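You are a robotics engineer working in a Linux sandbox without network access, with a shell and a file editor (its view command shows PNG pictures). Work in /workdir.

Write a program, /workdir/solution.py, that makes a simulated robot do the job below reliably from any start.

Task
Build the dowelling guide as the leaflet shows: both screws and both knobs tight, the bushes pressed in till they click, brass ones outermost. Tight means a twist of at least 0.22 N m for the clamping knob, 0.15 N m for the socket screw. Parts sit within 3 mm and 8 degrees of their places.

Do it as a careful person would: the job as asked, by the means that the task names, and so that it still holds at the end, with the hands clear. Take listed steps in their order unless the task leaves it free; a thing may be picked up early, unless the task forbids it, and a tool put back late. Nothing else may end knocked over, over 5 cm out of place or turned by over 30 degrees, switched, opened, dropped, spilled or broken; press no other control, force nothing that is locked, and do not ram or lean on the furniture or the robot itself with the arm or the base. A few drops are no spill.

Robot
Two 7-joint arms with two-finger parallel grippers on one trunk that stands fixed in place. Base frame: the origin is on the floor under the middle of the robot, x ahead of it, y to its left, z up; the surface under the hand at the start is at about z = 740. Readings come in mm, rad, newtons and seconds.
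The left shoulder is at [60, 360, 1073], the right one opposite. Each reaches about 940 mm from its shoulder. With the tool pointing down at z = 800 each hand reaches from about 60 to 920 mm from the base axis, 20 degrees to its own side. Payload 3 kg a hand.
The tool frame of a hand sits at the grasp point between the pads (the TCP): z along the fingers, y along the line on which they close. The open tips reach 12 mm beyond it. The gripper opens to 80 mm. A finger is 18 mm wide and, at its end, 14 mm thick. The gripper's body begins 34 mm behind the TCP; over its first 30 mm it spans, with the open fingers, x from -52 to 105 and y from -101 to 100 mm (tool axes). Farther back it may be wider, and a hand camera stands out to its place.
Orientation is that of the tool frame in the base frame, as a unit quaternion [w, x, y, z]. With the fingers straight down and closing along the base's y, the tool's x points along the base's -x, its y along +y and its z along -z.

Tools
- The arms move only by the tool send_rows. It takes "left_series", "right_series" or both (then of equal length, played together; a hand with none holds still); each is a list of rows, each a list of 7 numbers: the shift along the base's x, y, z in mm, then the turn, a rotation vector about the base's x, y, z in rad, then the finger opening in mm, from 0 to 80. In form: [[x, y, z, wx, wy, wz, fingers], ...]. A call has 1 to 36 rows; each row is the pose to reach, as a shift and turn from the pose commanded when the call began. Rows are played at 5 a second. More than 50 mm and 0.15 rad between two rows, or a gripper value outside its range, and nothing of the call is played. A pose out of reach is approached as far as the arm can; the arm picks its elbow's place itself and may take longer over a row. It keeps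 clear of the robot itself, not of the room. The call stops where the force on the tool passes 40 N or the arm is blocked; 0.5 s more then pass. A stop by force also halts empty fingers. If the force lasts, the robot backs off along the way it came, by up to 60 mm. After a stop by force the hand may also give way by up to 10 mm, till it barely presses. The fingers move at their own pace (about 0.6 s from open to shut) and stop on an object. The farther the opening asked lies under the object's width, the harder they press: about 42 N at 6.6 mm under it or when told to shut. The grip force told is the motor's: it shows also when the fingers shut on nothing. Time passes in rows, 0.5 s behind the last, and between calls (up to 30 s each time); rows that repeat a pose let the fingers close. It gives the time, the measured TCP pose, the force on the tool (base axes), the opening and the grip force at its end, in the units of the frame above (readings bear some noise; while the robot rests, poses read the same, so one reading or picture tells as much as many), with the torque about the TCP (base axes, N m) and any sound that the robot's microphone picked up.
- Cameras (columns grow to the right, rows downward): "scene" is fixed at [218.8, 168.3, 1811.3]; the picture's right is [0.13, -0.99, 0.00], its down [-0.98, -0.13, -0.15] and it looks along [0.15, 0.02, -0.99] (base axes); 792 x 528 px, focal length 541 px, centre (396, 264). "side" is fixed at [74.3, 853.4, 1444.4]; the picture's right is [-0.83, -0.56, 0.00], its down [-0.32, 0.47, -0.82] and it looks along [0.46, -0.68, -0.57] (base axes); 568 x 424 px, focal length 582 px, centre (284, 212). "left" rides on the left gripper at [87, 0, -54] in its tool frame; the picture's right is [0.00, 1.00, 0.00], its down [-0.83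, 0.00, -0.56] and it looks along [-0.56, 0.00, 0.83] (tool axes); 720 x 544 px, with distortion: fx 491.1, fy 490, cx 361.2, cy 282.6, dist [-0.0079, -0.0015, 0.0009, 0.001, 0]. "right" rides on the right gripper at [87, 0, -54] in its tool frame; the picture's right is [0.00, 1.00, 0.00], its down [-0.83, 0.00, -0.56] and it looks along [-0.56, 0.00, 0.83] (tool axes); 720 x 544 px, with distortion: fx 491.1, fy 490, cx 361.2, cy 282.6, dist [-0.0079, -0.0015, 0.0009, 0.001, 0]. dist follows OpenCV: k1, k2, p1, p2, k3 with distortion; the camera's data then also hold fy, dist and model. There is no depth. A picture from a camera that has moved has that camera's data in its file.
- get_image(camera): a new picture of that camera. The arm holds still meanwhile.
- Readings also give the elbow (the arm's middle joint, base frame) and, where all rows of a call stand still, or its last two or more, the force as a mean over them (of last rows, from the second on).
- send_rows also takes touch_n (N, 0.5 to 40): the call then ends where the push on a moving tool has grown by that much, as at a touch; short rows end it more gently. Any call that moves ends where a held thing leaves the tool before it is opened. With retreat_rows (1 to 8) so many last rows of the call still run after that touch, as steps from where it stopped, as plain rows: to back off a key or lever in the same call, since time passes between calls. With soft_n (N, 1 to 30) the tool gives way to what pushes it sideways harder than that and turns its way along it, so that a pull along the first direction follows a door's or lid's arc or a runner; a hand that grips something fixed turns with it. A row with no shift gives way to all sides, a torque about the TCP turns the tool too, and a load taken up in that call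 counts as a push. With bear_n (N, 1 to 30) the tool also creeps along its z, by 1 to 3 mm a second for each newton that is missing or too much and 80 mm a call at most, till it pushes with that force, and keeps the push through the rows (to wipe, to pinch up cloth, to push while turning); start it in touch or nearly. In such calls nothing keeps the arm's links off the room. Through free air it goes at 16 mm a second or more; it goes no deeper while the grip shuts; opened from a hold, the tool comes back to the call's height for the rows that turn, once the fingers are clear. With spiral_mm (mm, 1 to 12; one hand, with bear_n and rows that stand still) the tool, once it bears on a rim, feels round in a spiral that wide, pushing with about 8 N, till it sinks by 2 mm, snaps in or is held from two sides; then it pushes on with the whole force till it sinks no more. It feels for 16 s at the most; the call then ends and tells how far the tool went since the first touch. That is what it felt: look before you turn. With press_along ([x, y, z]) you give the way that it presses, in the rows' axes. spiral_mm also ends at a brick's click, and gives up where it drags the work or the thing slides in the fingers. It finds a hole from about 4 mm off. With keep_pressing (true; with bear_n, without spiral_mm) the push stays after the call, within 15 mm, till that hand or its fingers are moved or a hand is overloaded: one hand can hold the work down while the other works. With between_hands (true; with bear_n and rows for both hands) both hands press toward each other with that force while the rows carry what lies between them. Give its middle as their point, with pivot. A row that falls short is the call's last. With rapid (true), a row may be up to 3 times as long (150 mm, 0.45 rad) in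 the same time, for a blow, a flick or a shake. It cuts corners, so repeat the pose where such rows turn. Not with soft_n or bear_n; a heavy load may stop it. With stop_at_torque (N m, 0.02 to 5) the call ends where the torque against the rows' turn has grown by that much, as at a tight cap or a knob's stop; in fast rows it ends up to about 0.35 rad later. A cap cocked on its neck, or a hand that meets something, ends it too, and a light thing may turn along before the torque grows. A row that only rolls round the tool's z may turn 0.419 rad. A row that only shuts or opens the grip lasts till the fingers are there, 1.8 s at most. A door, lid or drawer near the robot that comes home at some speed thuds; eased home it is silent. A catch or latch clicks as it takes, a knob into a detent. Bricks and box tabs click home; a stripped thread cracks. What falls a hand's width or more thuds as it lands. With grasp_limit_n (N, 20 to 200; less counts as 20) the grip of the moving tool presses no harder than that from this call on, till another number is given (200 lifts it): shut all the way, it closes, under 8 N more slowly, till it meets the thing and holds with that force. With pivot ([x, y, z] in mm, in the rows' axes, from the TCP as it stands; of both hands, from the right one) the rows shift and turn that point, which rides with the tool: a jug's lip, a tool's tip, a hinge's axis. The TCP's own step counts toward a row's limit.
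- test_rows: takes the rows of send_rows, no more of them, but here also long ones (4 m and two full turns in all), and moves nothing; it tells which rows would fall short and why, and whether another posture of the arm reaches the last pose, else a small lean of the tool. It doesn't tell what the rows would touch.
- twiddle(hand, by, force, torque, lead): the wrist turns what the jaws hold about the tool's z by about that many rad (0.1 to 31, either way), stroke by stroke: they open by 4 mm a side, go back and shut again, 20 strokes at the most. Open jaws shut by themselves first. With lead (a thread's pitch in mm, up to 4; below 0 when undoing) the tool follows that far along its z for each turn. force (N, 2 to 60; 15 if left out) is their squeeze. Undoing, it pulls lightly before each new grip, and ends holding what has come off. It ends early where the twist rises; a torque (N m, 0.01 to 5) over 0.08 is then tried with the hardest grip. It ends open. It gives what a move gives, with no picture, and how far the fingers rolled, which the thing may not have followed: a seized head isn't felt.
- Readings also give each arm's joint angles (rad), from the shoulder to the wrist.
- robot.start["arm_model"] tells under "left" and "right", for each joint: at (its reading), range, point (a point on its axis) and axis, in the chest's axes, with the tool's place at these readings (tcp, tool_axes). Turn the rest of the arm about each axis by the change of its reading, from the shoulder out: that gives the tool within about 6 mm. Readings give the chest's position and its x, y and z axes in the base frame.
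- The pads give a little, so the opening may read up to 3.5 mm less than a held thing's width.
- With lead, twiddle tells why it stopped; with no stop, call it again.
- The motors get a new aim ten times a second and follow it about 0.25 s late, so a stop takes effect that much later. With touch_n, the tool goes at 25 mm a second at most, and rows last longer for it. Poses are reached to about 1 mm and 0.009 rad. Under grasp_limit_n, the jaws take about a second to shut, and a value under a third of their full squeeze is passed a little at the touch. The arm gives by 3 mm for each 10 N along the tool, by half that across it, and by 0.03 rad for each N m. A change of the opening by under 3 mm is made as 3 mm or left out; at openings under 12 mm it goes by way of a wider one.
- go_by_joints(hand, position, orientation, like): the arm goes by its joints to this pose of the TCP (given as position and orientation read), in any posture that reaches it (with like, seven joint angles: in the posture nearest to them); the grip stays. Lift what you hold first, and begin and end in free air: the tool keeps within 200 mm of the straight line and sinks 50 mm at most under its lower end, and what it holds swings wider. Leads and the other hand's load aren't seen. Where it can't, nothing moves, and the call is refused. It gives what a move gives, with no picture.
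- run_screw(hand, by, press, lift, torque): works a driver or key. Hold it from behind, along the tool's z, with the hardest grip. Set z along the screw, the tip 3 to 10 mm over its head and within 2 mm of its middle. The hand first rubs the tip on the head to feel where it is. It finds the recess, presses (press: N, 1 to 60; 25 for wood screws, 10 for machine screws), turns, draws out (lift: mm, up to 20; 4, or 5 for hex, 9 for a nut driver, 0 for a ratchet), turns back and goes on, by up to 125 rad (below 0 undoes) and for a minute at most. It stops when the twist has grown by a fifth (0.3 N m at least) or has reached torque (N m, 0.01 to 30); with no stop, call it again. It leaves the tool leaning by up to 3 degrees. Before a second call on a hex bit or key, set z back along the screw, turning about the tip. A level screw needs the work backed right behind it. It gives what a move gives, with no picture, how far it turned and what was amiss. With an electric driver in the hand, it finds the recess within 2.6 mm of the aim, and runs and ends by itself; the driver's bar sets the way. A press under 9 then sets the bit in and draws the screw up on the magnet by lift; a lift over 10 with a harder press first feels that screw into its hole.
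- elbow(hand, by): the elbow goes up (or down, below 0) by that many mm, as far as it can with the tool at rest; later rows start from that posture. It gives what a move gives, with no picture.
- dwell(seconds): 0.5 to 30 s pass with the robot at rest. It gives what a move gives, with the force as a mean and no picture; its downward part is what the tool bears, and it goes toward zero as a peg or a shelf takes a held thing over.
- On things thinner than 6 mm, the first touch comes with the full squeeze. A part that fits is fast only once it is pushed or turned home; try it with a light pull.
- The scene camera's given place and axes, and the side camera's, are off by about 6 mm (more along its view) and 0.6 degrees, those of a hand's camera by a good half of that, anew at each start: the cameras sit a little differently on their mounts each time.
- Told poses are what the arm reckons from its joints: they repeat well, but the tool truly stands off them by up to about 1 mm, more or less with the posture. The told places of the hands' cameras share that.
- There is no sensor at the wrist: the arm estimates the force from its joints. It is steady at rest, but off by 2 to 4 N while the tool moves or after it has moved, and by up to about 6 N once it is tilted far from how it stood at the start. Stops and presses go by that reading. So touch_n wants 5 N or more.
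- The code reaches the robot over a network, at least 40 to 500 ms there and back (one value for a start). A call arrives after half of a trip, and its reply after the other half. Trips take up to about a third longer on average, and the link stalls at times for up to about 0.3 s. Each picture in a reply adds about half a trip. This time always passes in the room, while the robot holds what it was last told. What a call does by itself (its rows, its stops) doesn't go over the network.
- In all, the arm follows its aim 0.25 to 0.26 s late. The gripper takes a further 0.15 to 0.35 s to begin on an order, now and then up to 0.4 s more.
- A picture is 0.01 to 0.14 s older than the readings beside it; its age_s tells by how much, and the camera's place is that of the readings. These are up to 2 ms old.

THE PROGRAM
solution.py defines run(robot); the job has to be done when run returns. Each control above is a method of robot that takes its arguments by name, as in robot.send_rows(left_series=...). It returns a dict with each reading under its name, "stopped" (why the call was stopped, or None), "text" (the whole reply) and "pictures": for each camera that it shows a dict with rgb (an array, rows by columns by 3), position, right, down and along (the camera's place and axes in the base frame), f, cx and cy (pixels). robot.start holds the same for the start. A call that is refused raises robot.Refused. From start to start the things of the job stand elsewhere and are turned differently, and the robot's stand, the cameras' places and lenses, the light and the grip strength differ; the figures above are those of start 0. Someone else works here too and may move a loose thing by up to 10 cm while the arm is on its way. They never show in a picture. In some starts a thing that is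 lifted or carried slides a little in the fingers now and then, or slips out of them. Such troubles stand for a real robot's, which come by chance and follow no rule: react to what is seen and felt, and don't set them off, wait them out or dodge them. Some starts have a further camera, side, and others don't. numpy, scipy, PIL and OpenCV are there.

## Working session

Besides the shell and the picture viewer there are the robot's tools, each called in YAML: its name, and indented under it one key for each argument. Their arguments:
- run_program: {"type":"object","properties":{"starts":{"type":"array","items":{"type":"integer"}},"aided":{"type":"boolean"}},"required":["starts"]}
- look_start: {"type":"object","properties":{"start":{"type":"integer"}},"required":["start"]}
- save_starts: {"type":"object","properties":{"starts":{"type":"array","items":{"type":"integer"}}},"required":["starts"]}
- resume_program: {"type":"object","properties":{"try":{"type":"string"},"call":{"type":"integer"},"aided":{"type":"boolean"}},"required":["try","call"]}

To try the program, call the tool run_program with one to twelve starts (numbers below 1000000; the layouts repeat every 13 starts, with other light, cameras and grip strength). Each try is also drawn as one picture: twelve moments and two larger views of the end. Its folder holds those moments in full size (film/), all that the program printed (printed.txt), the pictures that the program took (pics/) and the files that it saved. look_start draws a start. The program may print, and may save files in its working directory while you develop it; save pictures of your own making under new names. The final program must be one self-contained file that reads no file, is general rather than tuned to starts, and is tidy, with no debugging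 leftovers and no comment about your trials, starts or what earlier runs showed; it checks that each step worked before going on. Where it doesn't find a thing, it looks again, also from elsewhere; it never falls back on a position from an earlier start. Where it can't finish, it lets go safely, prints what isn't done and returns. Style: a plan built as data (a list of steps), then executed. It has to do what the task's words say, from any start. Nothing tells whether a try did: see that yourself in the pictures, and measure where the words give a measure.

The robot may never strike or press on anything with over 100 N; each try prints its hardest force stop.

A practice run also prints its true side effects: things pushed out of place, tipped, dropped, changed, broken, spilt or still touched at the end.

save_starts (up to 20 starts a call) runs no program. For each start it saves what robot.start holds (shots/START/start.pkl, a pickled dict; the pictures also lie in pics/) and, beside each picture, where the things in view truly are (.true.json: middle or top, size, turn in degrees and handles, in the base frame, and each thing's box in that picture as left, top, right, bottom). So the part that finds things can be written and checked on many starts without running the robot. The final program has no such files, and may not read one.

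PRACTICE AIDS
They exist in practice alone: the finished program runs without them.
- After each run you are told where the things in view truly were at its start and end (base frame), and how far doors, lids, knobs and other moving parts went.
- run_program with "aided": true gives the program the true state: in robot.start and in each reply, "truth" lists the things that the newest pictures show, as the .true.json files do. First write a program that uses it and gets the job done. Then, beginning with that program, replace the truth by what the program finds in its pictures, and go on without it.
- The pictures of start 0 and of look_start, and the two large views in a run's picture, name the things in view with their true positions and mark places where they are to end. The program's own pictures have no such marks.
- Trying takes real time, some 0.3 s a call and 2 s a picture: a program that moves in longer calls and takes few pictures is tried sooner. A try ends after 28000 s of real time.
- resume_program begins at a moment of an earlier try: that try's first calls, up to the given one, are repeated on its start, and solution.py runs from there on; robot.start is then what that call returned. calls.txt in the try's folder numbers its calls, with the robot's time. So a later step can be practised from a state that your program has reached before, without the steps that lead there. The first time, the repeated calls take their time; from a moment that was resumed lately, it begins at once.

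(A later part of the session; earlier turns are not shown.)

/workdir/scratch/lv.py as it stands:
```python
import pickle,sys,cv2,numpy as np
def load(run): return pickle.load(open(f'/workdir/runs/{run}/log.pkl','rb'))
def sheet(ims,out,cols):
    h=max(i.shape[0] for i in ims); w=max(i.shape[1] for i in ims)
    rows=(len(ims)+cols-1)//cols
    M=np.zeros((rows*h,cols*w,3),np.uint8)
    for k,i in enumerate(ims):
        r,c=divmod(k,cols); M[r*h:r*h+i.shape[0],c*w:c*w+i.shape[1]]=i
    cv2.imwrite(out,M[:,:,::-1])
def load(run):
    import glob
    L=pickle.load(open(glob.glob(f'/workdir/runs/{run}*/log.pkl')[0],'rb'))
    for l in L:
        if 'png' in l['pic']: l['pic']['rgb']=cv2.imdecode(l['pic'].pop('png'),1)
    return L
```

```bash
cd /workdir; cat src/i_grasp.py; cat scratch/dev.py
```

```text
# ---------------------------------------------------------------- choosing how to hold things

BODY = np.array([((-25, -101, -46), (25, 101, PALM)), ((-32, -103, -110), (32, 103, -46)), ((-53, -18, -86), (-28, 18, -44)),
                 ((30, -17, -72), (106, 17, -41)), ((-52, -52, -250), (52, 52, -110))], float)     # boxes in the tool frame
ROOMS = ((0, 12, 4, 8), (3, 8, 2.5, 6), (7, 5, 1.5, 5), (20, 5, 1.5, 1))    # cost, the jaws' play, margins of fingers and body


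def finger_boxes(width, opening):
    """The room that the fingers pass through between that width and that opening."""
    return np.array([np.sort([(-half, side * width / 2, rear), (half, side * (opening / 2 + thickness), front)], axis=0)
                     for side in (1, -1)
                     for half, thickness, rear, front in ((9, 14, -8, TIP), (9.7, 19, -20, -8), (10.5, 26, PALM, -20))])


def box_skins(boxes, spacing):
    """Points on the boxes' sides and front faces."""
    skins = []
    for low, high in boxes:
        points = lattice(*(np.linspace(a, b, 2 + int((b - a) / step)) for a, b, step in zip(low, high, spacing))).reshape(-1, 3)
        skins.append(points[(points[:, :2] == low[:2]).any(1) | (points == high).any(1)])
    return np.vstack(skins)


def box_distance(points, boxes):
    beyond = np.maximum(boxes[:, None, 0] - points, points - boxes[:, None, 1])
    return float(np.linalg.norm(np.maximum(beyond, 0), axis=2).min())


BODY_SKIN = box_skins(BODY, (10, 10, 22))


@cache
def finger_skin(width, opening):
    return box_skins(finger_boxes(width, opening), (3.1, 3.1, 6.5))


def has_room(relief, R, places, width, opening, margin, body_margin, sparse=1):
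    """For each of the TCP's places: whether the fingers and the gripper's body stay clear of the relief."""
    fingers, body = (places[..., None, :] + skin[::sparse] @ R.T for skin in (finger_skin(width, opening), BODY_SKIN))
    return (relief.gap(fingers, margin) > 0.6) & (relief.gap(body, body_margin) > 0.7 * body_margin)


def roomiest(relief, tool, width, extra=0):
    """How far the fingers can open round a thing of that width, and a cost for how tight that is."""
    for cost, play, *margins in ROOMS:
        if has_room(relief, tool.R, tool.p, width, width + play + extra, *margins):
            return cost, width + play + extra
    return np.inf, None


@dataclass(frozen=True, eq=False)
class Holds:
    """The ways to take a grip from one direction: the tool's rotation, and its places with their costs, in the
    frame of the grip, whose x is the line on which the jaws close."""
    grip: Grip
    frames: list
    R: np.ndarray
    places: np.ndarray
    costs: np.ndarray


@cache
def holds(kind):
    found = []
    for grip in kind.grips:
        middle = (grip.low + grip.high) / 2 * Z
        turns = [turn(Z, side) for side in grip.sides] or [turn(Y, 90), turn(Y, -90)]
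        frames = [Pose(middle + slide * Y, R) for slide in sorted(grip.slides, key=abs) for R in turns]
        height = grip.high - grip.low if grip.sides else grip.span
        patch = lattice([0], np.linspace(-0.5, 0.5, 9) * grip.span, np.linspace(-0.5, 0.5, 21) * height).reshape(-1, 3)
        for swivel in np.arange(0, 360, 7.5):
            R = turn(X, swivel) @ np.column_stack([Y, X, -Z])
            touch, skin = patch @ R, frames[0].inv()(kind.shape.skin[::3]) @ R
            wide = skin[np.abs(skin[:, 1]) > grip.width / 2 + 1]
            places, costs = [], []
            for u, depth in lattice(np.arange(-12.5, 13, 2.5), np.arange(1.3, 25)).reshape(-1, 2):
                v = TIP - depth - touch[:, 2].min()
                x, z = touch[:, 0] + u, touch[:, 2] + v
                on = (np.abs(x) <= 9) & (z >= PAD) & (z <= TIP)
                if (on.mean() >= 0.14 and not ((np.abs(wide[:, 0] + u) < 10.8) & (wide[:, 2] + v < TIP + 1.5)).any()
                        and not ((np.abs(skin[:, 0] + u) < 30) & (skin[:, 2] + v < PALM + 4)).any()):
                    bite, spare = TIP - z[on].mean(), skin[:, 2].max() + v - TIP
                    places.append(-R @ (u, 0, v))
                    costs.append(8 * (1 - on.mean()) + 0.4 * abs(x[on].mean()) + 0.1 * abs(u)
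                                 + 1.5 * max(0, 5 - bite) + 4 * max(0, 3 - bite) + 0.1 * abs(bite - 8) + 0.8 * max(0, 3 - spare))
            if places:
                order = np.argsort(costs)
                found.append(Holds(grip, frames, R, np.array(places)[order], np.array(costs)[order]))
    return found


@dataclass
class Move:
    """A hand's pose for taking or putting a thing, its opening there, and a cost for how awkward that is.
    `held` is the tool's pose in the thing's frame while the fingers are shut on it, `width` apart."""
    cost: float = np.inf
    hand: Hand = None
    tool: Pose = None
    held: Pose = None
    opening: float = None
    width: float = None


def cheapest(moves):
    return min(moves, key=lambda move: move.cost, default=Move())


def picking(relief, hands, thing, wanted, onward, shunned, bound):
    """The best way to take a thing with a wanted tool rotation (in the thing's frame) at a cost under the bound.
    onward(hand, tool in the thing's frame, width) is the cost of going on from there."""
    options, best, known, least = [], Move(bound), {}, 0
    for group in holds(thing.kind):
        for frame in group.frames:
            local = frame.R @ group.R
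            if not wanted(local) or (thing.pose.R @ local)[2, 2] > -0.5:
                continue
            for skew in (0, -8, 8, -16, 16):
                tool = Pose(thing.pose(frame.p), thing.pose.R @ local @ turn(X, skew))
                lean = 180 - tool.tilt
                cost = 0.15 * lean + 0.35 * abs(skew) + 0.1 * abs(frame.p[1]) + 6 * sum(angle(tool.R[:, 1], y) < 20 for y in shunned)
                options += [(cost + hand.effort(tool), hand, group, frame, tool, skew) for hand in hands if lean < 48]
    for cost, hand, group, frame, tool, skew in sorted(options, key=lambda option: option[0] + option[2].costs[0]):
        if cost + group.costs[0] + least >= best.cost:
            break
        width, extra = group.grip.width, abs(skew) // 2
        places = tool.p + group.places @ group.R @ tool.R.T
        for k in np.flatnonzero(has_room(relief, tool.R, places, width, width + 5 + extra, 1.5, 1, sparse=7)):
            if cost + group.costs[k] + least >= best.cost:
                break
            key, place = (hand, group, k, frame.p[1], skew * group.grip.thin), Pose(places[k], tool.R)
            if cost + group.costs[k] + known.get(key, least) < best.cost:
                tightness, opening = roomiest(relief, place, width, extra)
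                held = thing.pose.inv() @ place if group.grip.thin else frame @ Pose(group.places[k], group.R)
                if tightness < np.inf and key not in known:
                    known[key] = onward(hand, held, width)
                if (total := cost + group.costs[k] + tightness + known.get(key, 0)) < best.cost:
                    best, least = Move(total, hand, place, held, opening, width), min(known.values())
    return best


def putting(relief, hand, goals, held, width, most_lean):
    """The best of the goals for a thing in whose frame the tool stands at `held`."""
    tools = [(0.3 * (180 - tool.tilt) + hand.effort(tool), tool) for tool in (goal @ held for goal in goals)
             if 180 - tool.tilt <= most_lean]
    best = Move()
    for cost, tool in sorted(tools, key=lambda entry: entry[0]):
        if cost < best.cost:
            tightness, opening = roomiest(relief, tool, width)
            best = cheapest([best, Move(cost + tightness, hand, tool, held, opening, width)])
    return best


def hands_apart(given, given_width, taken, taken_width):
    """Whether two hands, at these poses, can come to a thing and leave it without touching each other."""
    fingers, boxes = finger_skin(taken_width, taken_width + 10), finger_boxes(given_width, given_width + 10)
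    if box_distance((given.inv() @ taken)(fingers[::9]), boxes) < 2:
        return False
    for come, leave in ((0, 0), (15, 0), (0, 15), (40, 0), (0, 40), (80, 0), (0, 80)):
        local = backed(given, leave).inv() @ backed(taken, come)
        if (box_distance(local(fingers), boxes) < 2 or box_distance(local(fingers[::3]), BODY) < 6
                or box_distance(local(BODY_SKIN), np.vstack([boxes, BODY])) < 8):
            return False
    return True


@cache
def meeting(giver, taker, relative, barred):
    """A cost and the giver's pose for passing a thing on. `relative` is the taker's rotation vector in the giver's
    frame; the answer holds as long as the same poses are barred."""
    place, relative, options = (440, 0, 975), rot(relative), [(np.inf, None)]
    spread = np.radians(angle(Z, relative @ Z) / 2)
    for swivel in (0, -18, 18, -32, 32):
        across, down = turn(Z, swivel) @ Y * np.sin(spread) * giver.side, -Z * np.cos(spread)
        start = swing(Z, down - across)
        for pose in (Pose(place, start @ turn(Z, roll)) for roll in range(0, 360, 10)):
            if angle(pose.R @ relative @ Z, down + across) < 12 and (effort := giver.effort(pose)) < np.inf:
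                options.append((0.1 * abs(swivel) + effort + taker.effort(pose @ Pose(R=relative)), pose))
    return min(options, key=lambda option: option[0])


def passing(giver, given, width, takes):
    """The first of the other hand's takes that can be done, with its pose in the air."""
    for take in takes:
        if angle(given.axis, take.held.axis) > 72:
            relative = given.inv() @ take.held
            cost, air = meeting(giver, take.hand, tuple(rotvec(relative.R).round(2)), (*giver.barred, *take.hand.barred))
            if air and hands_apart(given, width, take.held, take.width):
                return replace(take, cost=take.cost + cost, tool=air @ relative)
    return Move()


def straight_takes(relief, hand, kind, goals):
    """The ways for a hand to hold a thing along its axis such that it can put it at one of the goals."""
    takes = []
    for group in holds(kind):
        if abs(group.R[2, 2]) > 0.999 and group.grip.sides:
            for place, cost in zip(group.places, group.costs):
                tool, width = Pose(place, group.R), group.grip.width
                if abs(place[1]) < 1 and putting(relief, hand, goals, group.frames[0] @ tool, width, 2).tool:
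                    takes += [Move(cost + 0.1 * abs(frame.p[1]), hand, None, frame @ tool, width + 10, width)
                              for frame in group.frames[::1 if kind.period else 2]]
    return sorted(takes, key=lambda take: take.cost)


def tip_presses(hands, spot):
    """Costs, hands and poses in which the lowest part of the shut finger tips is at the spot."""
    presses, leans = [], [np.eye(3)] + [turn(turn(Z, way) @ X, lean) for lean in (12, 26) for way in range(0, 360, 45)]
    for R in (upright(yaw) @ lean for yaw in range(0, 360, 15) for lean in leans):
        ticks = [[-half * np.sign(rise)] if abs(rise) > 0.02 else [0, -0.6 * half, 0.6 * half] for rise, half in zip(R[2], (8, 13))]
        for x, y in lattice(*ticks).reshape(-1, 2):
            tool = Pose(spot - R @ (x, y, TIP), R)
            presses += [(0.3 * (180 - tool.tilt) + 0.3 * np.hypot(x, y) + hand.effort(tool), hand, tool) for hand in hands]
    return [press for press in presses if press[0] < np.inf]


def drags(fixed, relief, hands, thing):
    """Ways to slide a thing along with the finger tips on its top: a cost, the hand, its first pose and the shift.
    The thing keeps off the fixed relief, the hand off the whole one."""
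    skin, steps = thing.pose(thing.shape.skin), np.arange(0, 101, 4)
    tops = skin[skin[:, 2] > skin[:, 2].max() - 0.8]

    def tightness(tool, shifts=0):
        rooms = (cost for cost, _, *margins in ROOMS if has_room(relief, tool.R, tool.p + shifts, 0, 0, *margins, sparse=2).all())
        return next(rooms, np.inf)

    @cache
    def presses(*spot):
        found = [(cost + tightness(tool), cost, hand, tool) for cost, hand, tool in tip_presses(hands, spot)]
        return sorted((press for press in found if press[0] < np.inf), key=lambda press: press[0])[:150]

    for way in (turn(Z, yaw) @ X for yaw in range(0, 360, 10)):
        gaps = np.array([np.percentile(skin[::5, 2] - fixed.at(skin[::5] + step * way, 1), 1) for step in steps])
        free = steps[np.logical_and.accumulate((gaps > min(gaps[:2].max(), 0) - 1.5) & (gaps < max(gaps[0], 0) + 2))]
        spot = np.round(tops[tops @ way > (tops @ way).max() - 24].mean(0))
        for length in (length for length in (free.max(initial=0), 0.55 * free.max(initial=0)) if length > 12):
            best = (np.inf,)
            for least, cost, hand, tool in presses(*spot):
                if least < best[0] and (cost := cost + tightness(tool, np.linspace(0, length, 12)[:, None] * way)) < best[0]:
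                    best = cost, hand, tool
            if best[1:]:
                yield best[0] + 0.05 * length, *best[1:], length * way


# ---- development helpers
import pickle, time, traceback, builtins
np.set_printoptions(suppress=True, linewidth=200, precision=1)
cv2.setNumThreads(1)
_F=open('trace.txt','w')
def note(*a):
    builtins.print(*a,file=_F); _F.flush()
class Enough(BaseException): pass
TROUBLES=5; LIMIT=2400; _NT=[0]
def print(*a):
    builtins.print(*a); note('PRINT',*a)
    _NT[0]+=1
    if _NT[0]>=TROUBLES: raise Enough()
NAMES={'work board':'board','base':'guide base','stand':'stand','washer rest':'rest','guide plate':'blue','stop bar':'stop bar','hex key':'hex key','knob':'knob','socket screw':'socket screw','washer':'wide washer','brass bush':'brass','steel bush':'steel','spacer':'spacer'}
class Spy:
    def __init__(s, robot):
        s.t0=time.time(); s.r=robot; s.start=robot.start; s.Refused=robot.Refused; s.st=dict(robot.start); s.truth=robot.start.get('truth'); s.n=0; s.cell=None; s.tag=''; s.pics=open('log.pkl','wb'); s.np=0
    def __getattr__(s,name):
        f=getattr(s.r,name)
        def g(**kw):
            if time.time()-s.t0>LIMIT: raise Enough()
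            r=f(**kw); s.n+=1
            if r.get('truth') is not None: s.truth=r['truth']
            if name=='get_image':
                pic=dict(r['pictures'][kw['camera']]); pic['png']=cv2.imencode('.jpg',pic.pop('rgb'),[1,97,cv2.IMWRITE_JPEG_SAMPLING_FACTOR,cv2.IMWRITE_JPEG_SAMPLING_FACTOR_444])[1]
                h=s.cell.hands[kw['camera']=='right']
                fr=[x.name for x in traceback.extract_stack()[-4:-3]]
                pickle.dump(dict(n=s.n,tag=fr[0],cam=kw['camera'],pic=pic,truth=r.get('truth'),cal=(h.mount,h.bias,h.white),world=dump(s.cell),st={k:v for k,v in s.st.items() if k not in('pictures','text','truth','arm_model')}),s.pics); s.pics.flush()
                note(f'   #{s.n} pic {s.np} {kw["camera"]} {fr[0]}'); s.np+=1
                return r
            if name=='test_rows':
                if 'fall short' in r['text']: note(f"   #{s.n} test",r['text'][:200])
                return r
            extra=[l[:260] for l in r['text'].split('\n') if not l.startswith(('t:','left_','right_','chest','stops so far','left joints','right joints'))]
            s.st.update(r)
            hs=[kw['hand']] if 'hand' in kw else [h for h in('left','right') if h+'_series' in kw] or ['left','right']
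            o={k:(round(v,2) if isinstance(v,float) else v) for k,v in kw.items() if not k.endswith('_series') and k not in('hand','position','orientation','like') and v!=200}
            for h in hs[:1]:
                note(f"   #{s.n} {r['t']} {name[:4]} {h[0]} {len(kw.get(h+'_series',[]))} {o or ''} p{r[h+'_position']} F{r[h+'_force']} T{r[h+'_torque'][2]} w{r[h+'_grip_width']}",extra or '')
            return r
        return g
    def err(s,th):
        c=[t for t in s.truth or [] if NAMES[th.kind.name] in t['name']]
        if not c: return ''
        t=min(c,key=lambda t:np.linalg.norm(t['centre']-th.middle)); return f"err{th.middle-t['centre']} yaw {t['yaw']} tilt {t['tilt']}"
def dump(cell):
    return [(t.kind.name,t.pose.p,t.pose.R,t.seated,[h.name for h in cell.hands if h.load is t]) for t in cell.world.things]
def say(th): return f"{th.kind.name} {th.middle} yaw {th.pose.yaw:.1f} tilt {th.pose.tilt:.1f} {SPY.err(th)}"
_merit=merit; MERITS=[]
def merit(*a):
    m=_merit(*a); MERITS.append(round(float(m),2)); return m
def _wrap(name,tell):
    f=getattr(Cell,name)
    def g(self,*a,**k):
        t=time.process_time(); n=len(MERITS); pre=a[0].middle if a and isinstance(a[0],Thing) else None
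        try: r=f(self,*a,**k)
        except Trouble: note(name,'RAISED',MERITS[n:][-6:]); raise
        note(name,tell(self,r,*a),'' if pre is None else f'moved {a[0].middle-pre}',MERITS[n:][-6:] or '',f'cpu {time.process_time()-t:.1f}'); return r
    setattr(Cell,name,g)
def _mv(m): return f"cost {m.cost:.1f} {m.hand.name} p{m.tool.p} lean {180-m.tool.tilt:.0f} yaw {m.hand.yaw(m.tool):.0f} held{m.held.p} psi {180-m.held.tilt:.0f} w {m.width} o {m.opening}" if m.tool else 'NONE'
_wrap('refit',lambda c,r,th,*a:f'{r} {say(th)}')
_wrap('inspect',lambda c,r,th,*a:f'{r} {say(th)}')
_wrap('refit_load',lambda c,r,h,*v:f'{say(h.load)} grasp {h.grasp(h.load.shape.middle)} rot {angle(h.grasp.axis,-Z):.1f}')
_wrap('plan_pick',lambda c,r,*a:_mv(r))
_wrap('plan_put',lambda c,r,*a:_mv(r))
_wrap('hand_over',lambda c,r,g,t:_mv(t))
_wrap('set_aside',lambda c,r,*a:'')
_wrap('plan_drag',lambda c,r,*a:r and f'{r[0].name} {r[1].p} lean {180-r[1].tilt:.0f} shift {r[2]}')
_wrap('calibrate',lambda c,r:[(h.mount[:3],np.degrees(h.mount[3:]),h.bias,h.white.round(2).tolist()) for h in c.hands])
_wrap('survey',lambda c,r,*a:'\n      '.join(['']+[say(t) for t in c.world.things]))
_tl=thread_left
def thread_left(cell,hand,seat):
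    n=len(MERITS)
    try: r=_tl(cell,hand,seat)
    except Trouble: note('thread_left RAISED',MERITS[n:][-6:]); raise
    note(f'thread_left {r:.2f}',say(occupant(cell,seat)),MERITS[n:][-4:]); return r
def save_state(cell,done):
    pickle.dump(dict(done=done,n=SPY.n,world=dump(cell),clutter=cell.world.clutter[::1].astype(np.float16),centre=cell.centre,surveys=cell.surveys,key=getattr(cell,'key_seat',None) and cell.key_seat.yaw,
        hands=[(h.mount,h.bias,h.white,h.opening,h.load_width,None if h.load is None else (h.grasp.p,h.grasp.R)) for h in cell.hands]),open(f'state{done}.pkl','wb'))
def load_state(cell,path):
    S=pickle.load(open(path,'rb')); KN={k.name:k for k in KINDS}
    cell.world.clutter=S['clutter'].astype(np.float32); cell.centre=S['centre']; cell.surveys=S['surveys']; cell.key_seat=Seat(KEY,STAND,(0,65,2),20,lean=3,yaw=S['key'])
    for h,(h.mount,h.bias,h.white,h.opening,h.load_width,g) in zip(cell.hands,S['hands']): h.grasp=g and Pose(*g)
    for n,p,R,seated,held in S['world']:
        cell.world.things.append(Thing(KN[n],Pose(p,R),seated))
        for h in cell.hands:
            if h.name in held: h.load=cell.world.things[-1]
    SPY.n=S['n']; return S['done']
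RESUME=None; UNTIL=99; SKIP=()
_attempt=attempt; _run=run
def run(robot):
    global SPY,attempt
    T0=time.time(); SPY=Spy(robot); first=0
    if RESUME:
        SPY.start=dict(robot.start); SPY.start.update(robot.dwell(seconds=0.5)); SPY.start.setdefault('arm_model',{'left':{'point':[[60,360,0]]},'right':{'point':[[60,-360,0]]}}); SPY.st.update(SPY.start)
    init=Cell.__init__
    def init2(self,r):
        nonlocal first
        init(self,r); SPY.cell=self
        if RESUME: first=load_state(self,RESUME); SPY.n+=1
    Cell.__init__=init2; count=[0]
    def attempt(cell,title,*a):
        k=count[0]; count[0]+=1
        if k<first or k>=UNTIL or k in SKIP: return True
        note(f'STEP {k} {title} call {SPY.n} t {SPY.st["t"]} real {time.time()-T0:.0f}')
        if k: save_state(cell,k)
        r=_attempt(cell,title,*a)
        if k+1==UNTIL: save_state(cell,k+1)
        return r
    try: _run(SPY)
    except Enough: note('ENOUGH')
    except Exception: builtins.print(traceback.format_exc()[-1500:]); note(traceback.format_exc())
    builtins.print(f'last step {count[0]-1 if count[0]<len(PLAN) else min(UNTIL,len(PLAN))} calls {SPY.n} sim {SPY.st["t"]} real {time.time()-T0:.0f} cpu {time.process_time():.0f}')
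```

```bash
cd /workdir; cat src/e_kinds.py; cat src/f_world.py
```

```text
# ---------------------------------------------------------------- the things of the job

TABLE = 740.0


@dataclass(frozen=True)
class Paint:
    """A colour as View.tints tells it."""
    red: float
    yellow: float
    spread: float
    darkest: float = -9.0
    brightest: float = 9.0

    def match(self, tints):
        off = np.hypot(tints[..., 0] - self.red, 0.6 * (tints[..., 1] - self.yellow)) / self.spread
        within = np.minimum(tints[..., 2] - self.darkest, self.brightest - tints[..., 2])
        return np.exp(-0.5 * off ** 2) * np.clip(0.5 + within / 0.5, 0, 1)


@dataclass(frozen=True)
class Spot:
    """What gives a thing away from above: a patch of its colour at a height over the ground, maybe only as a bump."""
    width: float
    length: float
    height: float = 10
    bump: bool = False


@dataclass(frozen=True)
class Grip:
    """A stretch from level low to level high that is `width` wide between two faces `span` long (0: it is round).
    The jaws may close from any of the sides (degrees about the thing's axis), or along the axis if there are
    none, and at any of the slides along the thing's length."""
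    width: float
    low: float
    high: float
    sides: tuple = tuple(range(0, 360, 15))
    span: float = 0.0
    slides: tuple = (0,)

    @property
    def thin(self):
        """Too thin for the pads to set it square."""
        return self.high - self.low < 4


@dataclass(frozen=True, eq=False)
class Kind:
    """A shape stands on its origin, its long side along y. `clarity` is the share of its edges that pictures
    usually show. It looks the same after `period` degrees (0: it is round) and, if it `flips`, upside down.
    On level ground it rests at one of the tilts; if it `tumbles`, it may lean on an edge at any."""
    name: str
    shape: Shape
    clarity: float
    paint: Paint
    spots: list
    count: int = 1
    period: float = 180
    flips: bool = False
    tilts: tuple = (0,)
    tumbles: bool = False
    grips: tuple = ()

    @property
    def all_tilts(self):
        return np.arange(0, 91 if self.flips else 181, 15) if self.tumbles else self.tilts

    @property
    def landmark(self):
        """The point by which it is found."""
        return 101 * Z if self is KEY else self.shape.middle

    def likenesses(self):
        """The turns that leave it looking the same."""
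        ends = [Pose()] + [Pose(2 * self.shape.middle, turn(Y, 180))] * self.flips
        return [Pose(R=turn(Z, spin)) @ end for end in ends for spin in np.arange(0, 360, self.period or 15)]


PLY, BIRCH, WOOD = Paint(0, 0, 0.035), Paint(0, 0, 0.08, -0.9), Paint(0.115, 0.105, 0.045)
METAL, CHROME = Paint(-0.07, -0.19, 0.05, -0.9), Paint(-0.07, -0.18, 0.055, -1.2)
CHARCOAL, BLACK = Paint(-0.07, -0.19, 0.08, -1.9, -0.55), Paint(-0.01, -0.07, 0.14, brightest=-0.85)
BLUE, RED, YELLOW = Paint(-0.82, -0.81, 0.3), Paint(0.7, 0.18, 0.2), Paint(0.16, 0.7, 0.17)
ANY_COLOUR = Paint(0, 0, 9)


def bush(name, bore, paint):
    shape = Shape(1.5, Prism(circle(7), 0, 10, [circle(bore)], 0.8), Prism(circle(9.9), 10, 19.8, [circle(bore)], 0.8))
    return Kind(name, shape, 0.76, paint, [Spot(20, 20, 16)], count=2, period=0, tilts=(0, 180), tumbles=True,
                grips=(Grip(19.8, 10.5, 19.3), Grip(14, 0.5, 9.5)))


BOARD = Kind("work board", Shape(8, Prism(oblong(370, 500), 0, 3), Prism(oblong(330, 490), 3, 12)),
             0.8, PLY, [Spot(330, 490)])
BASE = Kind("base", Shape(3, Prism(oblong(92, 216), 0, 23, [circle(4.2, 28, y) for y in (-46, 46)]),
                          Prism(oblong(92, 216), 23, 26, [oblong(23, 141, 28)]),
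                          *(Prism(circle(4, -20, y), 26, 72, rounding=1) for y in (-86, 86))),
            0.72, WOOD, [Spot(92, 216, 24)], period=360)
STAND = Kind("stand", Shape(3, Prism(oblong(48, 168), 0, 22, [circle(4.4, 0, -68.5), circle(4.4, 0, -23.5), circle(3.7, 0, 65)])),
             0.75, WOOD, [Spot(48, 168, 24)], period=360)
REST = Kind("washer rest", Shape(3, Prism(oblong(32, 100), 0, 4), Prism(oblong(12, 100), 4, 14)),
            0.65, WOOD, [Spot(32, 100)])
PLATE = Kind("guide plate", Shape(3, Prism(oblong(40, 208), 0, 10, [circle(7.1, 0, y) for y in (-54, -18, 18, 54)]
                                           + [circle(4.3, 0, y) for y in (-86, 86)])),
             0.85, BLUE, [Spot(40, 208)], grips=(Grip(40, 0, 10, (0, 180), 20, (0, -36, 36)),))
BAR = Kind("stop bar", Shape(3, Prism(oblong(22, 140), 0, 18, [circle(4.4, 0, y) for y in (-46, 46)], 0.4)),
           0.7, METAL, [Spot(22, 140, 16)], flips=True, tilts=(0, 90),
           grips=(Grip(22, 0, 18, (0, 180), 20, tuple(range(-60, 61, 15))),))
KEY = Kind("hex key", Shape(2, Prism(circle(3.2, lobes=0.25), 0, 90), Prism(rounded(16, 56, 5.2), 90, 112, rounding=5.2)),
           0.73, RED, [Spot(16, 56, 90), Spot(16, 56)], tilts=(0, 87), grips=(Grip(16, 95, 107, (0, 180), 20), Grip(6.4, 55, 85)))
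KNOB = Kind("knob", Shape(2, Prism(circle(9.1), 0, 13, [circle(4)], 0.5), Prism(circle(17.7, lobes=2.95), 13, 26, (), 1.5)),
            0.78, CHARCOAL, [Spot(36, 36, 24)], count=2, period=60, tilts=(0, 180), tumbles=True,
            grips=(Grip(37.6, 14, 25, tuple(range(30, 360, 60)), 18), Grip(18.2, 0.5, 12.5)))
SCREW = Kind("socket screw", Shape(1.5, Prism(circle(4), 0, 24, (), 2.1), Prism(circle(6.5), 24, 32, [circle(3.2)], 0.5)),
             0.7, BLACK, [Spot(10, 32, 6)], count=2, period=0, tilts=(84,), tumbles=True,
             grips=(Grip(13, 24.5, 31.5), Grip(8, 1, 23), Grip(32, 0, 32, (), 7)))
WASHER = Kind("washer", Shape(1.5, Prism(circle(12), 0, 2, [circle(4.4)], 0.3)),
              0.82, METAL, [Spot(24, 24, 3)], count=2, period=0, flips=True, tumbles=True, grips=(Grip(24, 0, 2),))
SPACER = Kind("spacer", Shape(2, Prism(oblong(30, 30), 0, 22, [circle(4.4)], 0.3)),
              0.86, BIRCH, [Spot(33, 33, 22, bump=True)], count=2, period=90, flips=True, tumbles=True,
              grips=(Grip(30, 0, 22, (0, 90, 180, 270), 30),))
BRASS, STEEL = bush("brass bush", 4, YELLOW), bush("steel bush", 5, CHROME)
KINDS = (BOARD, BASE, STAND, REST, PLATE, BAR, KEY, KNOB, BRASS, WASHER, STEEL, SCREW, SPACER)


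@dataclass(eq=False)
class Thing:
    kind: Kind
    pose: Pose
    seated: bool = False

    @property
    def shape(self):
        return self.kind.shape

    @property
    def middle(self):
        return self.pose(self.shape.middle)


# ---------------------------------------------------------------- the work place

SCAN_FOCAL = 420.0  # px, of the pictures as redrawn for stereo


class Relief:
    """The height of everything on the table, in cells of 1 mm."""
    CORNER, SIZE = np.array([60, -620]), (860, 1240)

    def __init__(self, heights=None):
        self.heights = np.full(self.SIZE, TABLE, np.float32) if heights is None else heights.copy()
        self.swollen = {0: self.heights}

    @classmethod
    def cells(cls, points):
        return tuple(np.clip(points[..., k] - cls.CORNER[k] + 0.5, 0, cls.SIZE[k] - 1).astype(np.intp) for k in (0, 1))

    @classmethod
    def ground_plan(cls, step=1):
        return lattice(np.arange(0, cls.SIZE[0], step), np.arange(0, cls.SIZE[1], step)) + cls.CORNER.astype(float)

    def add(self, points):
        np.maximum.at(self.heights, self.cells(points), points[:, 2].astype(np.float32))

    def at(self, points, margin=1):
        """The greatest height within the margin of each point."""
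        if margin not in self.swollen:
            self.swollen[margin] = cv2.dilate(self.heights, disc(margin))
        return self.swollen[margin][self.cells(points)]

    def gap(self, points, margin):
        return (points[..., 2] - self.at(points, margin)).min(-1)


def disc(radius):
    offsets = np.arange(-int(radius + 0.5), int(radius + 0.5) + 1)
    return (np.linalg.norm(lattice(offsets, offsets), axis=2) <= radius + 0.5).astype(np.uint8)


def stereo(a, b):
    """Points on the surfaces that two views, side by side, both show."""
    right = unit(b.pose.p - a.pose.p)
    if right @ a.pose.R[:, 0] < 0:
        return stereo(b, a)
    down = unit(np.cross(a.pose.axis, right))
    pixels = lattice(np.arange(a.width), np.arange(a.width))[..., ::-1]
    rays = (pixels - a.width / 2) / SCAN_FOCAL @ (right, down) + np.cross(right, down)
    least, span, textures, seen = 24, 96, [], []
    for view in (a, b):
        points = view.pose.p + 400 * rays
        level = np.log(view.colours(view.project(points)) + 12)
        level = np.pad(level - cv2.GaussianBlur(level, (0, 0), 6), ((0, 0), (least + span, 0), (0, 0)))
        textures.append(np.clip(128 + 400 * level, 0, 255).astype(np.uint8))
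        seen.append(view.sees(points, 2))
    matcher = cv2.StereoSGBM_create(least, span, 5, P1=600, P2=2400, disp12MaxDiff=1, uniquenessRatio=12,
                                    speckleWindowSize=120, speckleRange=1, mode=cv2.STEREO_SGBM_MODE_SGBM_3WAY)
    parallax = matcher.compute(*textures)[:, least + span:] / 16
    column = np.round(pixels[..., 0] - parallax).astype(int)
    good = (parallax > least + 1) & seen[0] & (column >= 0) & seen[1][pixels[..., 1], np.clip(column, 0, a.width - 1)]
    return a.pose.p + rays[good] * (SCAN_FOCAL * np.linalg.norm(b.pose.p - a.pose.p) / parallax[good, None])


def consensus(clouds):
    """The heights on which most of the clouds of points agree, specks left out."""
    layers = np.full((len(clouds), Relief.SIZE[0] // 2, Relief.SIZE[1] // 2), np.nan, np.float32)
    for layer, points in zip(layers, clouds):
        points = points[(points[:, 2] > TABLE - 12) & (points[:, 2] < TABLE + 330)]
        np.fmax.at(layer, tuple(cell // 2 for cell in Relief.cells(points)), points[:, 2].astype(np.float32))
    middle = np.maximum(np.isfinite(layers).sum(0) - 1, 0) // 2
    heights = np.nan_to_num(np.take_along_axis(np.sort(layers, 0), middle[None], 0)[0], nan=TABLE)
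    return cv2.morphologyEx(cv2.medianBlur(heights, 3), cv2.MORPH_OPEN, disc(2)).repeat(2, 0).repeat(2, 1)


def leaning_sheets(points):
    """The heights of the flat sheets that stand leaning away from the robot, such as the leaflets."""
    plan, random, heights = Relief.ground_plan(), np.random.default_rng(0), Relief().heights
    left = points[points[:, 2] > TABLE + 50][::10]
    while len(left) > 2000:
        corners = left[random.integers(len(left), size=(400, 3))]
        normals = unit(np.cross(corners[:, 1] - corners[:, 0], corners[:, 2] - corners[:, 0]))
        on = max((np.abs((left - p) @ n) < 3 for p, n in zip(corners[:, 0], normals) if abs(n[0]) > 0.75 and n[0] * n[2] < -0.25),
                 key=np.sum, default=np.zeros(1))
        if on.sum() < 2000:
            break
        middle, normal = left[on].mean(0), np.linalg.eigh(np.cov(left[on].T))[1][:, 0]
        density = ndimage.uniform_filter(np.bincount(Relief.cells(left[on])[1], minlength=Relief.SIZE[1]) * 1.0, 30)
        stretches = ndimage.label(density > 0.2 * density.max())[0]
        span = ndimage.binary_dilation(stretches == stretches[density.argmax()], iterations=8)
        heights = np.maximum(heights, span * np.minimum(middle[2] - (plan - middle[:2]) @ normal[:2] / normal[2], TABLE + 330))
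        left = left[~span[Relief.cells(left)[1]]]
    return heights.astype(np.float32)


class World:
    """The things of the job as last seen, and the clutter round them."""

    def __init__(self):
        self.things, self.lost = [], []
        self.clutter = Relief().heights

    def all(self, kind):
        return [thing for thing in self.things if thing.kind is kind]

    def the(self, kind):
        return self.all(kind)[0]

    def loose(self, kind):
        return [thing for thing in self.all(kind) if not thing.seated]

    def missing(self):
        return [kind for kind in KINDS if len(self.all(kind)) < kind.count]

    def placed(self):
        """What is seated has no known place while the base is lost."""
        return [thing for thing in self.things if self.all(BASE) or not thing.seated]

    def beside(self, thing=None):
        """The things that may hide this one."""
        return [other for other in self.placed() if other is not thing and other.kind is not BOARD
                and not (other.seated and thing and thing.kind is BASE)]

    def looks(self, kind):
        """The kind as it now looks: the base with all that is seated on it."""
        riders = [thing for thing in self.things if thing.seated]
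        if kind is not BASE or not riders:
            return kind
        local = next(thing for thing in self.things + self.lost if thing.kind is BASE).pose.inv()
        prisms = [prism.placed(local @ thing.pose) for thing in riders for prism in thing.shape.prisms]
        return replace(BASE, shape=Shape(3, *BASE.shape.prisms, *prisms), clarity=0.7, paint=ANY_COLOUR,
                       spots=[Spot(92, 216, 24, bump=True)])

    def relief(self, *without):
        relief = Relief(self.clutter)
        for thing in self.placed():
            if thing not in without:
                relief.add(thing.pose(thing.shape.skin))
        return relief

    def ground(self):
        """The relief of all that a loose part may rest on."""
        return self.relief(*(thing for thing in self.things if thing.kind.grips and not thing.seated))

    def vacant(self, kind, pose):
        points = pose(kind.shape.sample) + 2 * Z
        return all(other.shape.contains(other.pose.inv()(points)).mean() < 0.2
                   and np.linalg.norm(other.middle - pose(kind.shape.middle)) > 7 for other in self.beside())

    def lose(self, thing):
        self.things.remove(thing)
        self.lost.append(thing)

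    def add(self, kind, pose):
        thing = next((thing for thing in self.lost if thing.kind is kind), Thing(kind, pose))
        self.lost = [other for other in self.lost if other is not thing]
        self.update(thing, pose)
        self.things.append(thing)

    def update(self, thing, pose):
        """What is seated goes with the base."""
        if thing.kind is BASE:
            for rider in self.things:
                if rider.seated:
                    rider.pose = pose @ thing.pose.inv() @ rider.pose
        thing.pose = pose
```

```bash
cd /workdir; grep -h "^thread_left" runs/031_start*/trace.txt | grep knob | cut -c1-150 | awk '{print}' | head -50; cat scratch/v2.py scratch/u9.py
```

```text
thread_left 6.52 knob [503.7 130.8 831.5] yaw -50.9 tilt 0.0 err[-0.3  0.8 -0.5] yaw -170.0 tilt 0 [0.31, 0.92, 0.24, 0.22]
thread_left -0.28 knob [503.2 132.8 824.7] yaw -65.4 tilt 0.0 err[ 0.2  0.8 -0.3] yaw 115.0 tilt 0 [0.27, 0.31, 0.36, 0.27]
thread_left 7.00 knob [533.2 -36.4 832. ] yaw 9.4 tilt 0.0 err[ 0.2  0.6 -0. ] yaw 129.0 tilt 0 [0.34, 0.68, 0.22, 0.25]
thread_left 2.83 knob [533.1 -37.2 827.8] yaw 168.7 tilt 0.0 err[ 0.1  0.8 -0.2] yaw -11.0 tilt 0 [0.25, 0.77, 0.31, 0.26]
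thread_left 0.07 knob [532.7 -37.7 825.1] yaw -21.1 tilt 0.0 err[-0.3  0.3  0.1] yaw 99.0 tilt 0 [0.36, 0.32, 0.34, 0.29]
thread_left 7.16 knob [460.2 200.6 832.2] yaw 60.4 tilt 0.0 err[0.2 0.6 0.2] yaw 120.0 tilt 0 [0.34, 0.96, 0.28, 0.22]
thread_left -0.32 knob [462.  200.7 824.7] yaw -84.8 tilt 0.0 err[ 0.   0.7 -0.3] yaw 95.0 tilt 0 [0.34, 0.43, 0.3, 0.3]
thread_left 7.57 knob [462.6  28.6 832.6] yaw 122.4 tilt 0.0 err[0.6 0.6 0.6] yaw 2.0 tilt 0 [0.43, 0.94, 0.3, 0.36]
thread_left -0.46 knob [462.9  29.9 824.5] yaw -35.7 tilt 0.0 err[-0.1 -0.1 -0.5] yaw -36.0 tilt 0 [0.42, 0.39, 0.4, 0.34]
thread_left 7.16 knob [516.    2.8 832.1] yaw 58.0 tilt 0.0 err[ 0.  -0.2  0.1] yaw 118.0 tilt 0 [0.31, 0.97, 0.24, 0.26]
thread_left 1.31 knob [515.4   2.4 826.3] yaw 130.7 tilt 0.0 err[-0.6  0.4 -0.7] yaw 11.0 tilt 0 [0.3, 0.34, 0.33, 0.35]
thread_left -0.49 knob [515.2   1.5 824.5] yaw 8.8 tilt 0.0 err[ 0.2  0.5 -0.5] yaw 69.0 tilt 0 [0.3, 0.35, 0.26, 0.29]
thread_left 6.92 knob [ 511.4 -169.9  831.9] yaw 58.0 tilt 0.0 err[-0.6  0.1 -0.1] yaw -122.0 tilt 0 [0.36, 0.74, 0.25, 0.3]
thread_left 1.55 knob [ 510.9 -169.   826.5] yaw -172.3 tilt 0.0 err[-0.1  0.  -0.5] yaw 128.0 tilt 0 [0.22, 0.35, 0.28, 0.3]
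thread_left 0.12 knob [ 511.2 -168.7  825.1] yaw 26.0 tilt 0.0 err[0.2 0.3 0.1] yaw -154.0 tilt 0 [0.36, 0.3, 0.32, 0.34]
thread_left 7.44 knob [509.3 149.7 832.4] yaw 0.5 tilt 0.0 err[-0.7 -0.3  0.4] yaw 0.0 tilt 0 [0.39, 0.97, 0.38, 0.3]
thread_left -0.09 knob [510.2 149.7 824.9] yaw -51.7 tilt 0.0 err[-0.8  0.7 -0.1] yaw -52.0 tilt 0 [0.33, 0.36, 0.43, 0.39]
thread_left 7.06 knob [510.  -21.8 832.1] yaw -0.3 tilt 0.0 err[0.  1.2 0.1] yaw 60.0 tilt 0 [0.28, 0.76, 0.19, 0.28]
thread_left 3.02 knob [510.  -22.3 828. ] yaw -149.0 tilt 0.0 err[-0.   0.7 -1. ] yaw 31.0 tilt 0 [0.25, 0.57, 0.24, 0.21]
thread_left -0.19 knob [508.8 -23.4 824.8] yaw 26.9 tilt 0.0 err[-1.2  0.6 -0.2] yaw 26.0 tilt 0 [0.31, 0.25, 0.25, 0.29]
thread_left 6.52 knob [512.   51.9 831.5] yaw 59.9 tilt 0.0 err[ 0.  -0.1 -0.5] yaw 120.0 tilt 0 [0.29, 0.89, 0.24, 0.22]
thread_left -1.00 knob [512.2  52.5 824. ] yaw -33.6 tilt 0.0 err[ 0.2  0.5 -1. ] yaw 86.0 tilt 0 [0.26, 0.32, 0.24, 0.25]
thread_left 7.00 knob [ 510.8 -119.1  832. ] yaw -1.1 tilt 0.0 err[-0.2  0.9 -0. ] yaw -121.0 tilt 0 [0.21, 0.65, 0.28, 0.23]
thread_left -0.45 knob [ 509.8 -118.1  824.5] yaw 28.7 tilt 0.0 err[-1.2 -0.1 -0.5] yaw -152.0 tilt 0 [0.25, 0.27, 0.29, 0.24]
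thread_left 6.65 knob [562.2  50.5 831.6] yaw -0.1 tilt 0.0 err[ 0.2 -0.5 -0.4] yaw 180.0 tilt 0 [0.21, 0.93, 0.25, 0.29]
thread_left 1.86 knob [561.   50.5 826.9] yaw 30.6 tilt 0.0 err[-0.  -0.5 -1.1] yaw -89.0 tilt 0 [0.33, 0.35, 0.35, 0.36]
thread_left -0.63 knob [561.3  51.  824.4] yaw -30.5 tilt 0.0 err[-0.7  0.  -0.6] yaw 150.0 tilt 0 [0.27, 0.31, 0.29, 0.27]
thread_left 7.12 knob [ 560.8 -120.8  832.1] yaw -0.9 tilt 0.0 err[-0.2  0.2  0.1] yaw -60.0 tilt 0 [0.29, 0.69, 0.25, 0.28]
thread_left -0.44 knob [ 562.6 -120.1  824.6] yaw 91.8 tilt 0.0 err[-0.4 -0.1 -0.4] yaw -88.0 tilt 0 [0.28, 0.34, 0.31, 0.26]
thread_left 7.17 knob [521.1 106.4 832.2] yaw 50.9 tilt 0.0 err[ 0.1 -0.6  0.2] yaw 171.0 tilt 0 [0.33, 1.01, 0.29, 0.22]
thread_left -0.27 knob [522.1 105.7 824.7] yaw -39.3 tilt 0.0 err[ 0.1 -1.3 -0.3] yaw 141.0 tilt 0 [0.31, 0.35, 0.27, 0.28]
thread_left 7.01 knob [493.4 -63.5 832. ] yaw -10.2 tilt 0.0 err[ 0.4 -0.5  0. ] yaw -10.0 tilt 0 [0.37, 0.89, 0.23, 0.32]
thread_left -0.07 knob [493.7 -64.4 824.9] yaw 24.4 tilt 0.0 err[-0.3 -0.4 -0.1] yaw -36.0 tilt 0 [0.32, 0.37, 0.29, 0.27]
thread_left 6.85 knob [560.2   1.1 831.8] yaw 58.8 tilt 0.0 err[-0.8  0.1 -0.2] yaw -121.0 tilt 0 [0.29, 0.97, 0.25, 0.3]
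thread_left -0.42 knob [561.1   1.4 824.6] yaw -148.2 tilt 0.0 err[ 0.1  0.4 -0.4] yaw -148.0 tilt 0 [0.25, 0.27, 0.23, 0.22]
thread_left 7.09 knob [ 555.9 -170.   832.1] yaw 58.5 tilt 0.0 err[-0.1  1.   0.1] yaw -62.0 tilt 0 [0.3, 0.84, 0.16, 0.2]
thread_left 1.18 knob [ 556.  -170.7  826.2] yaw 41.2 tilt 0.0 err[0.  0.3 0.2] yaw 41.0 tilt 0 [0.2, 0.29, 0.2, 0.2]
thread_left -0.73 knob [ 555.3 -170.5  824.3] yaw 23.4 tilt 0.0 err[-1.7  0.5 -0.7] yaw -97.0 tilt 0 [0.26, 0.28, 0.23, 0.26]
import sys,glob,time,pickle; sys.path.insert(0,'/workdir/scratch')
from lv import sheet
import cv2; cv2.setNumThreads(1)
for f in sorted(glob.glob('/workdir/src/[a-z]_*.py')): exec(compile(open(f).read(),f,'exec'))
from types import SimpleNamespace as NS
np.set_printoptions(suppress=True,linewidth=200,precision=2)
KN={k.name:k for k in KINDS}
NAMES={'work board':'board','base':'guide base','stand':'stand','washer rest':'rest','guide plate':'blue','stop bar':'stop bar','hex key':'hex key','knob':'knob','socket screw':'socket screw','washer':'wide washer','brass bush':'brass','steel bush':'steel','spacer':'spacer'}
def draw(v,shape,pose,s=3,pad=15,size=None,others=()):
    P,uv,_=outline(shape,pose,v,others)
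    if len(P)<2: return np.zeros((10,10,3),np.uint8)
    lo=np.maximum(uv.min(0).astype(int)-pad,0); hi=np.minimum(uv.max(0).astype(int)+pad,(v.width,v.height))
    if (hi<=lo+2).any(): return np.zeros((10,10,3),np.uint8)
    if size: s=size/max(hi-lo)
    im=cv2.resize(v.rgb[lo[1]:hi[1],lo[0]:hi[0]],None,fx=s,fy=s,interpolation=cv2.INTER_CUBIC)
    for q in ((uv-lo+0.5)*s-0.5): cv2.circle(im,(int(round(q[0]*16)),int(round(q[1]*16))),10,(0,255,0),-1,cv2.LINE_AA,4)
    return im
def rundir(run): return (glob.glob(f'/workdir/runs/{run}') or glob.glob(f'/workdir/runs/{run}*'))[0]
def load(run):
    f=open(rundir(run)+'/log.pkl','rb'); L=[]
    while True:
        try: L.append(pickle.load(f))
        except Exception: return L
def mkview(l,cal=None):
    pic=dict(l['pic']); pic['rgb']=cv2.imdecode(pic.pop('png'),1); m,b,w=cal or l['cal']
    v=View(pic,NS(width=l['st'][l['cam']+'_grip_width'],mount=m,bias=b,white=w)); v.cam=l['cam']; v.tag=l['tag']; return v
def mkworld(dump,clutter=None):
    w=World(); w.things=[Thing(KN[n],Pose(p,R),s) for n,p,R,s,h in dump]
    if clutter is not None: w.clutter=clutter.astype(np.float32)
    return w
def truths(L):
    T={}
    for l in L:
        for t in l['truth'] or []: T[(t['name'],tuple(np.round(np.array(t['centre'])/8)))]=t
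    return list(T.values())
def err(th,T):
    c=[t for t in T if NAMES[th.kind.name] in t['name']]
    if not c: return ''
    t=min(c,key=lambda t:np.linalg.norm(t['centre']-th.middle)); return f"err{(th.middle-t['centre']).round(1)} yaw {t['yaw']} tilt {t['tilt']}"
def say(th,T=()): return f"{th.kind.name:13s} {th.middle.round(1)} yaw {th.pose.yaw:.1f} tilt {th.pose.tilt:.1f} {err(th,T)}"
def mkcell(run,k):
    S=pickle.load(open(f'{rundir(run)}/state{k}.pkl','rb')); st=pickle.load(open('/workdir/shots/0/start.pkl','rb'))
    cell=Cell(NS(start=st)); cell.world=mkworld(S['world'],S['clutter']); cell.centre=S['centre']; return cell
def save(name,ims,cols=4,size=None):
    h=max(i.shape[0] for i in ims); w=max(i.shape[1] for i in ims); rows=-(-len(ims)//cols)
    out=np.zeros((rows*h,cols*w,3),np.uint8)
    for k,i in enumerate(ims): out[k//cols*h:k//cols*h+i.shape[0],k%cols*w:k%cols*w+i.shape[1]]=i
    if size: out=cv2.resize(out,None,fx=size/out.shape[1],fy=size/out.shape[1],interpolation=cv2.INTER_AREA)
    cv2.imwrite(f'/workdir/scratch/{name}.png',out[...,::-1])
def relimg(h):
    im=cv2.applyColorMap(np.clip((h-740)*3,0,255).astype(np.uint8),cv2.COLORMAP_TURBO)[...,::-1]
    return im[100:800,100:1200][::-1,::-1]
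def pairsof(run,k):
    L=load(run); V=[mkview(l) for l in L if l['tag']=='photograph'][16*k:16*k+16]
    return L,list(zip(V[::2],V[1::2]))
exec(open('/workdir/scratch/v2.py').read())
def _mv(m): return f"cost {m.cost:5.1f} {m.hand.name:5s} lean {180-m.tool.tilt:.0f} yaw {m.hand.yaw(m.tool):.0f} held{m.held.p.round(1)} psi {180-m.held.tilt:.0f} w {m.width} o {m.opening}" if m.tool else 'NONE'
cell=mkcell(sys.argv[1],int(sys.argv[2])); w=cell.world; seat=PLAN[int(sys.argv[2])][2]
for th in w.loose(seat.kind):
    print(say(th),_mv(cell.plan_pick(th,seat)))
    if p:=cell.plan_drag(th):
        was=th.pose; h,tool,sh=p; th.pose=th.pose.shifted(sh); print('     drag',h.name,tool.p.round(),f'lean {180-tool.tilt:.0f} yaw {h.yaw(tool):.0f}',sh.round(),_mv(cell.plan_pick(th,seat))); th.pose=was
    else: print('no drag')
h=w.relief().heights[350:620,340:470]; im=cv2.applyColorMap(np.clip((h-740)*4,0,255).astype(np.uint8),cv2.COLORMAP_TURBO)[::-1,::-1]; cv2.imwrite('scratch/o.png',cv2.resize(im,None,fx=3,fy=3,interpolation=0))
```

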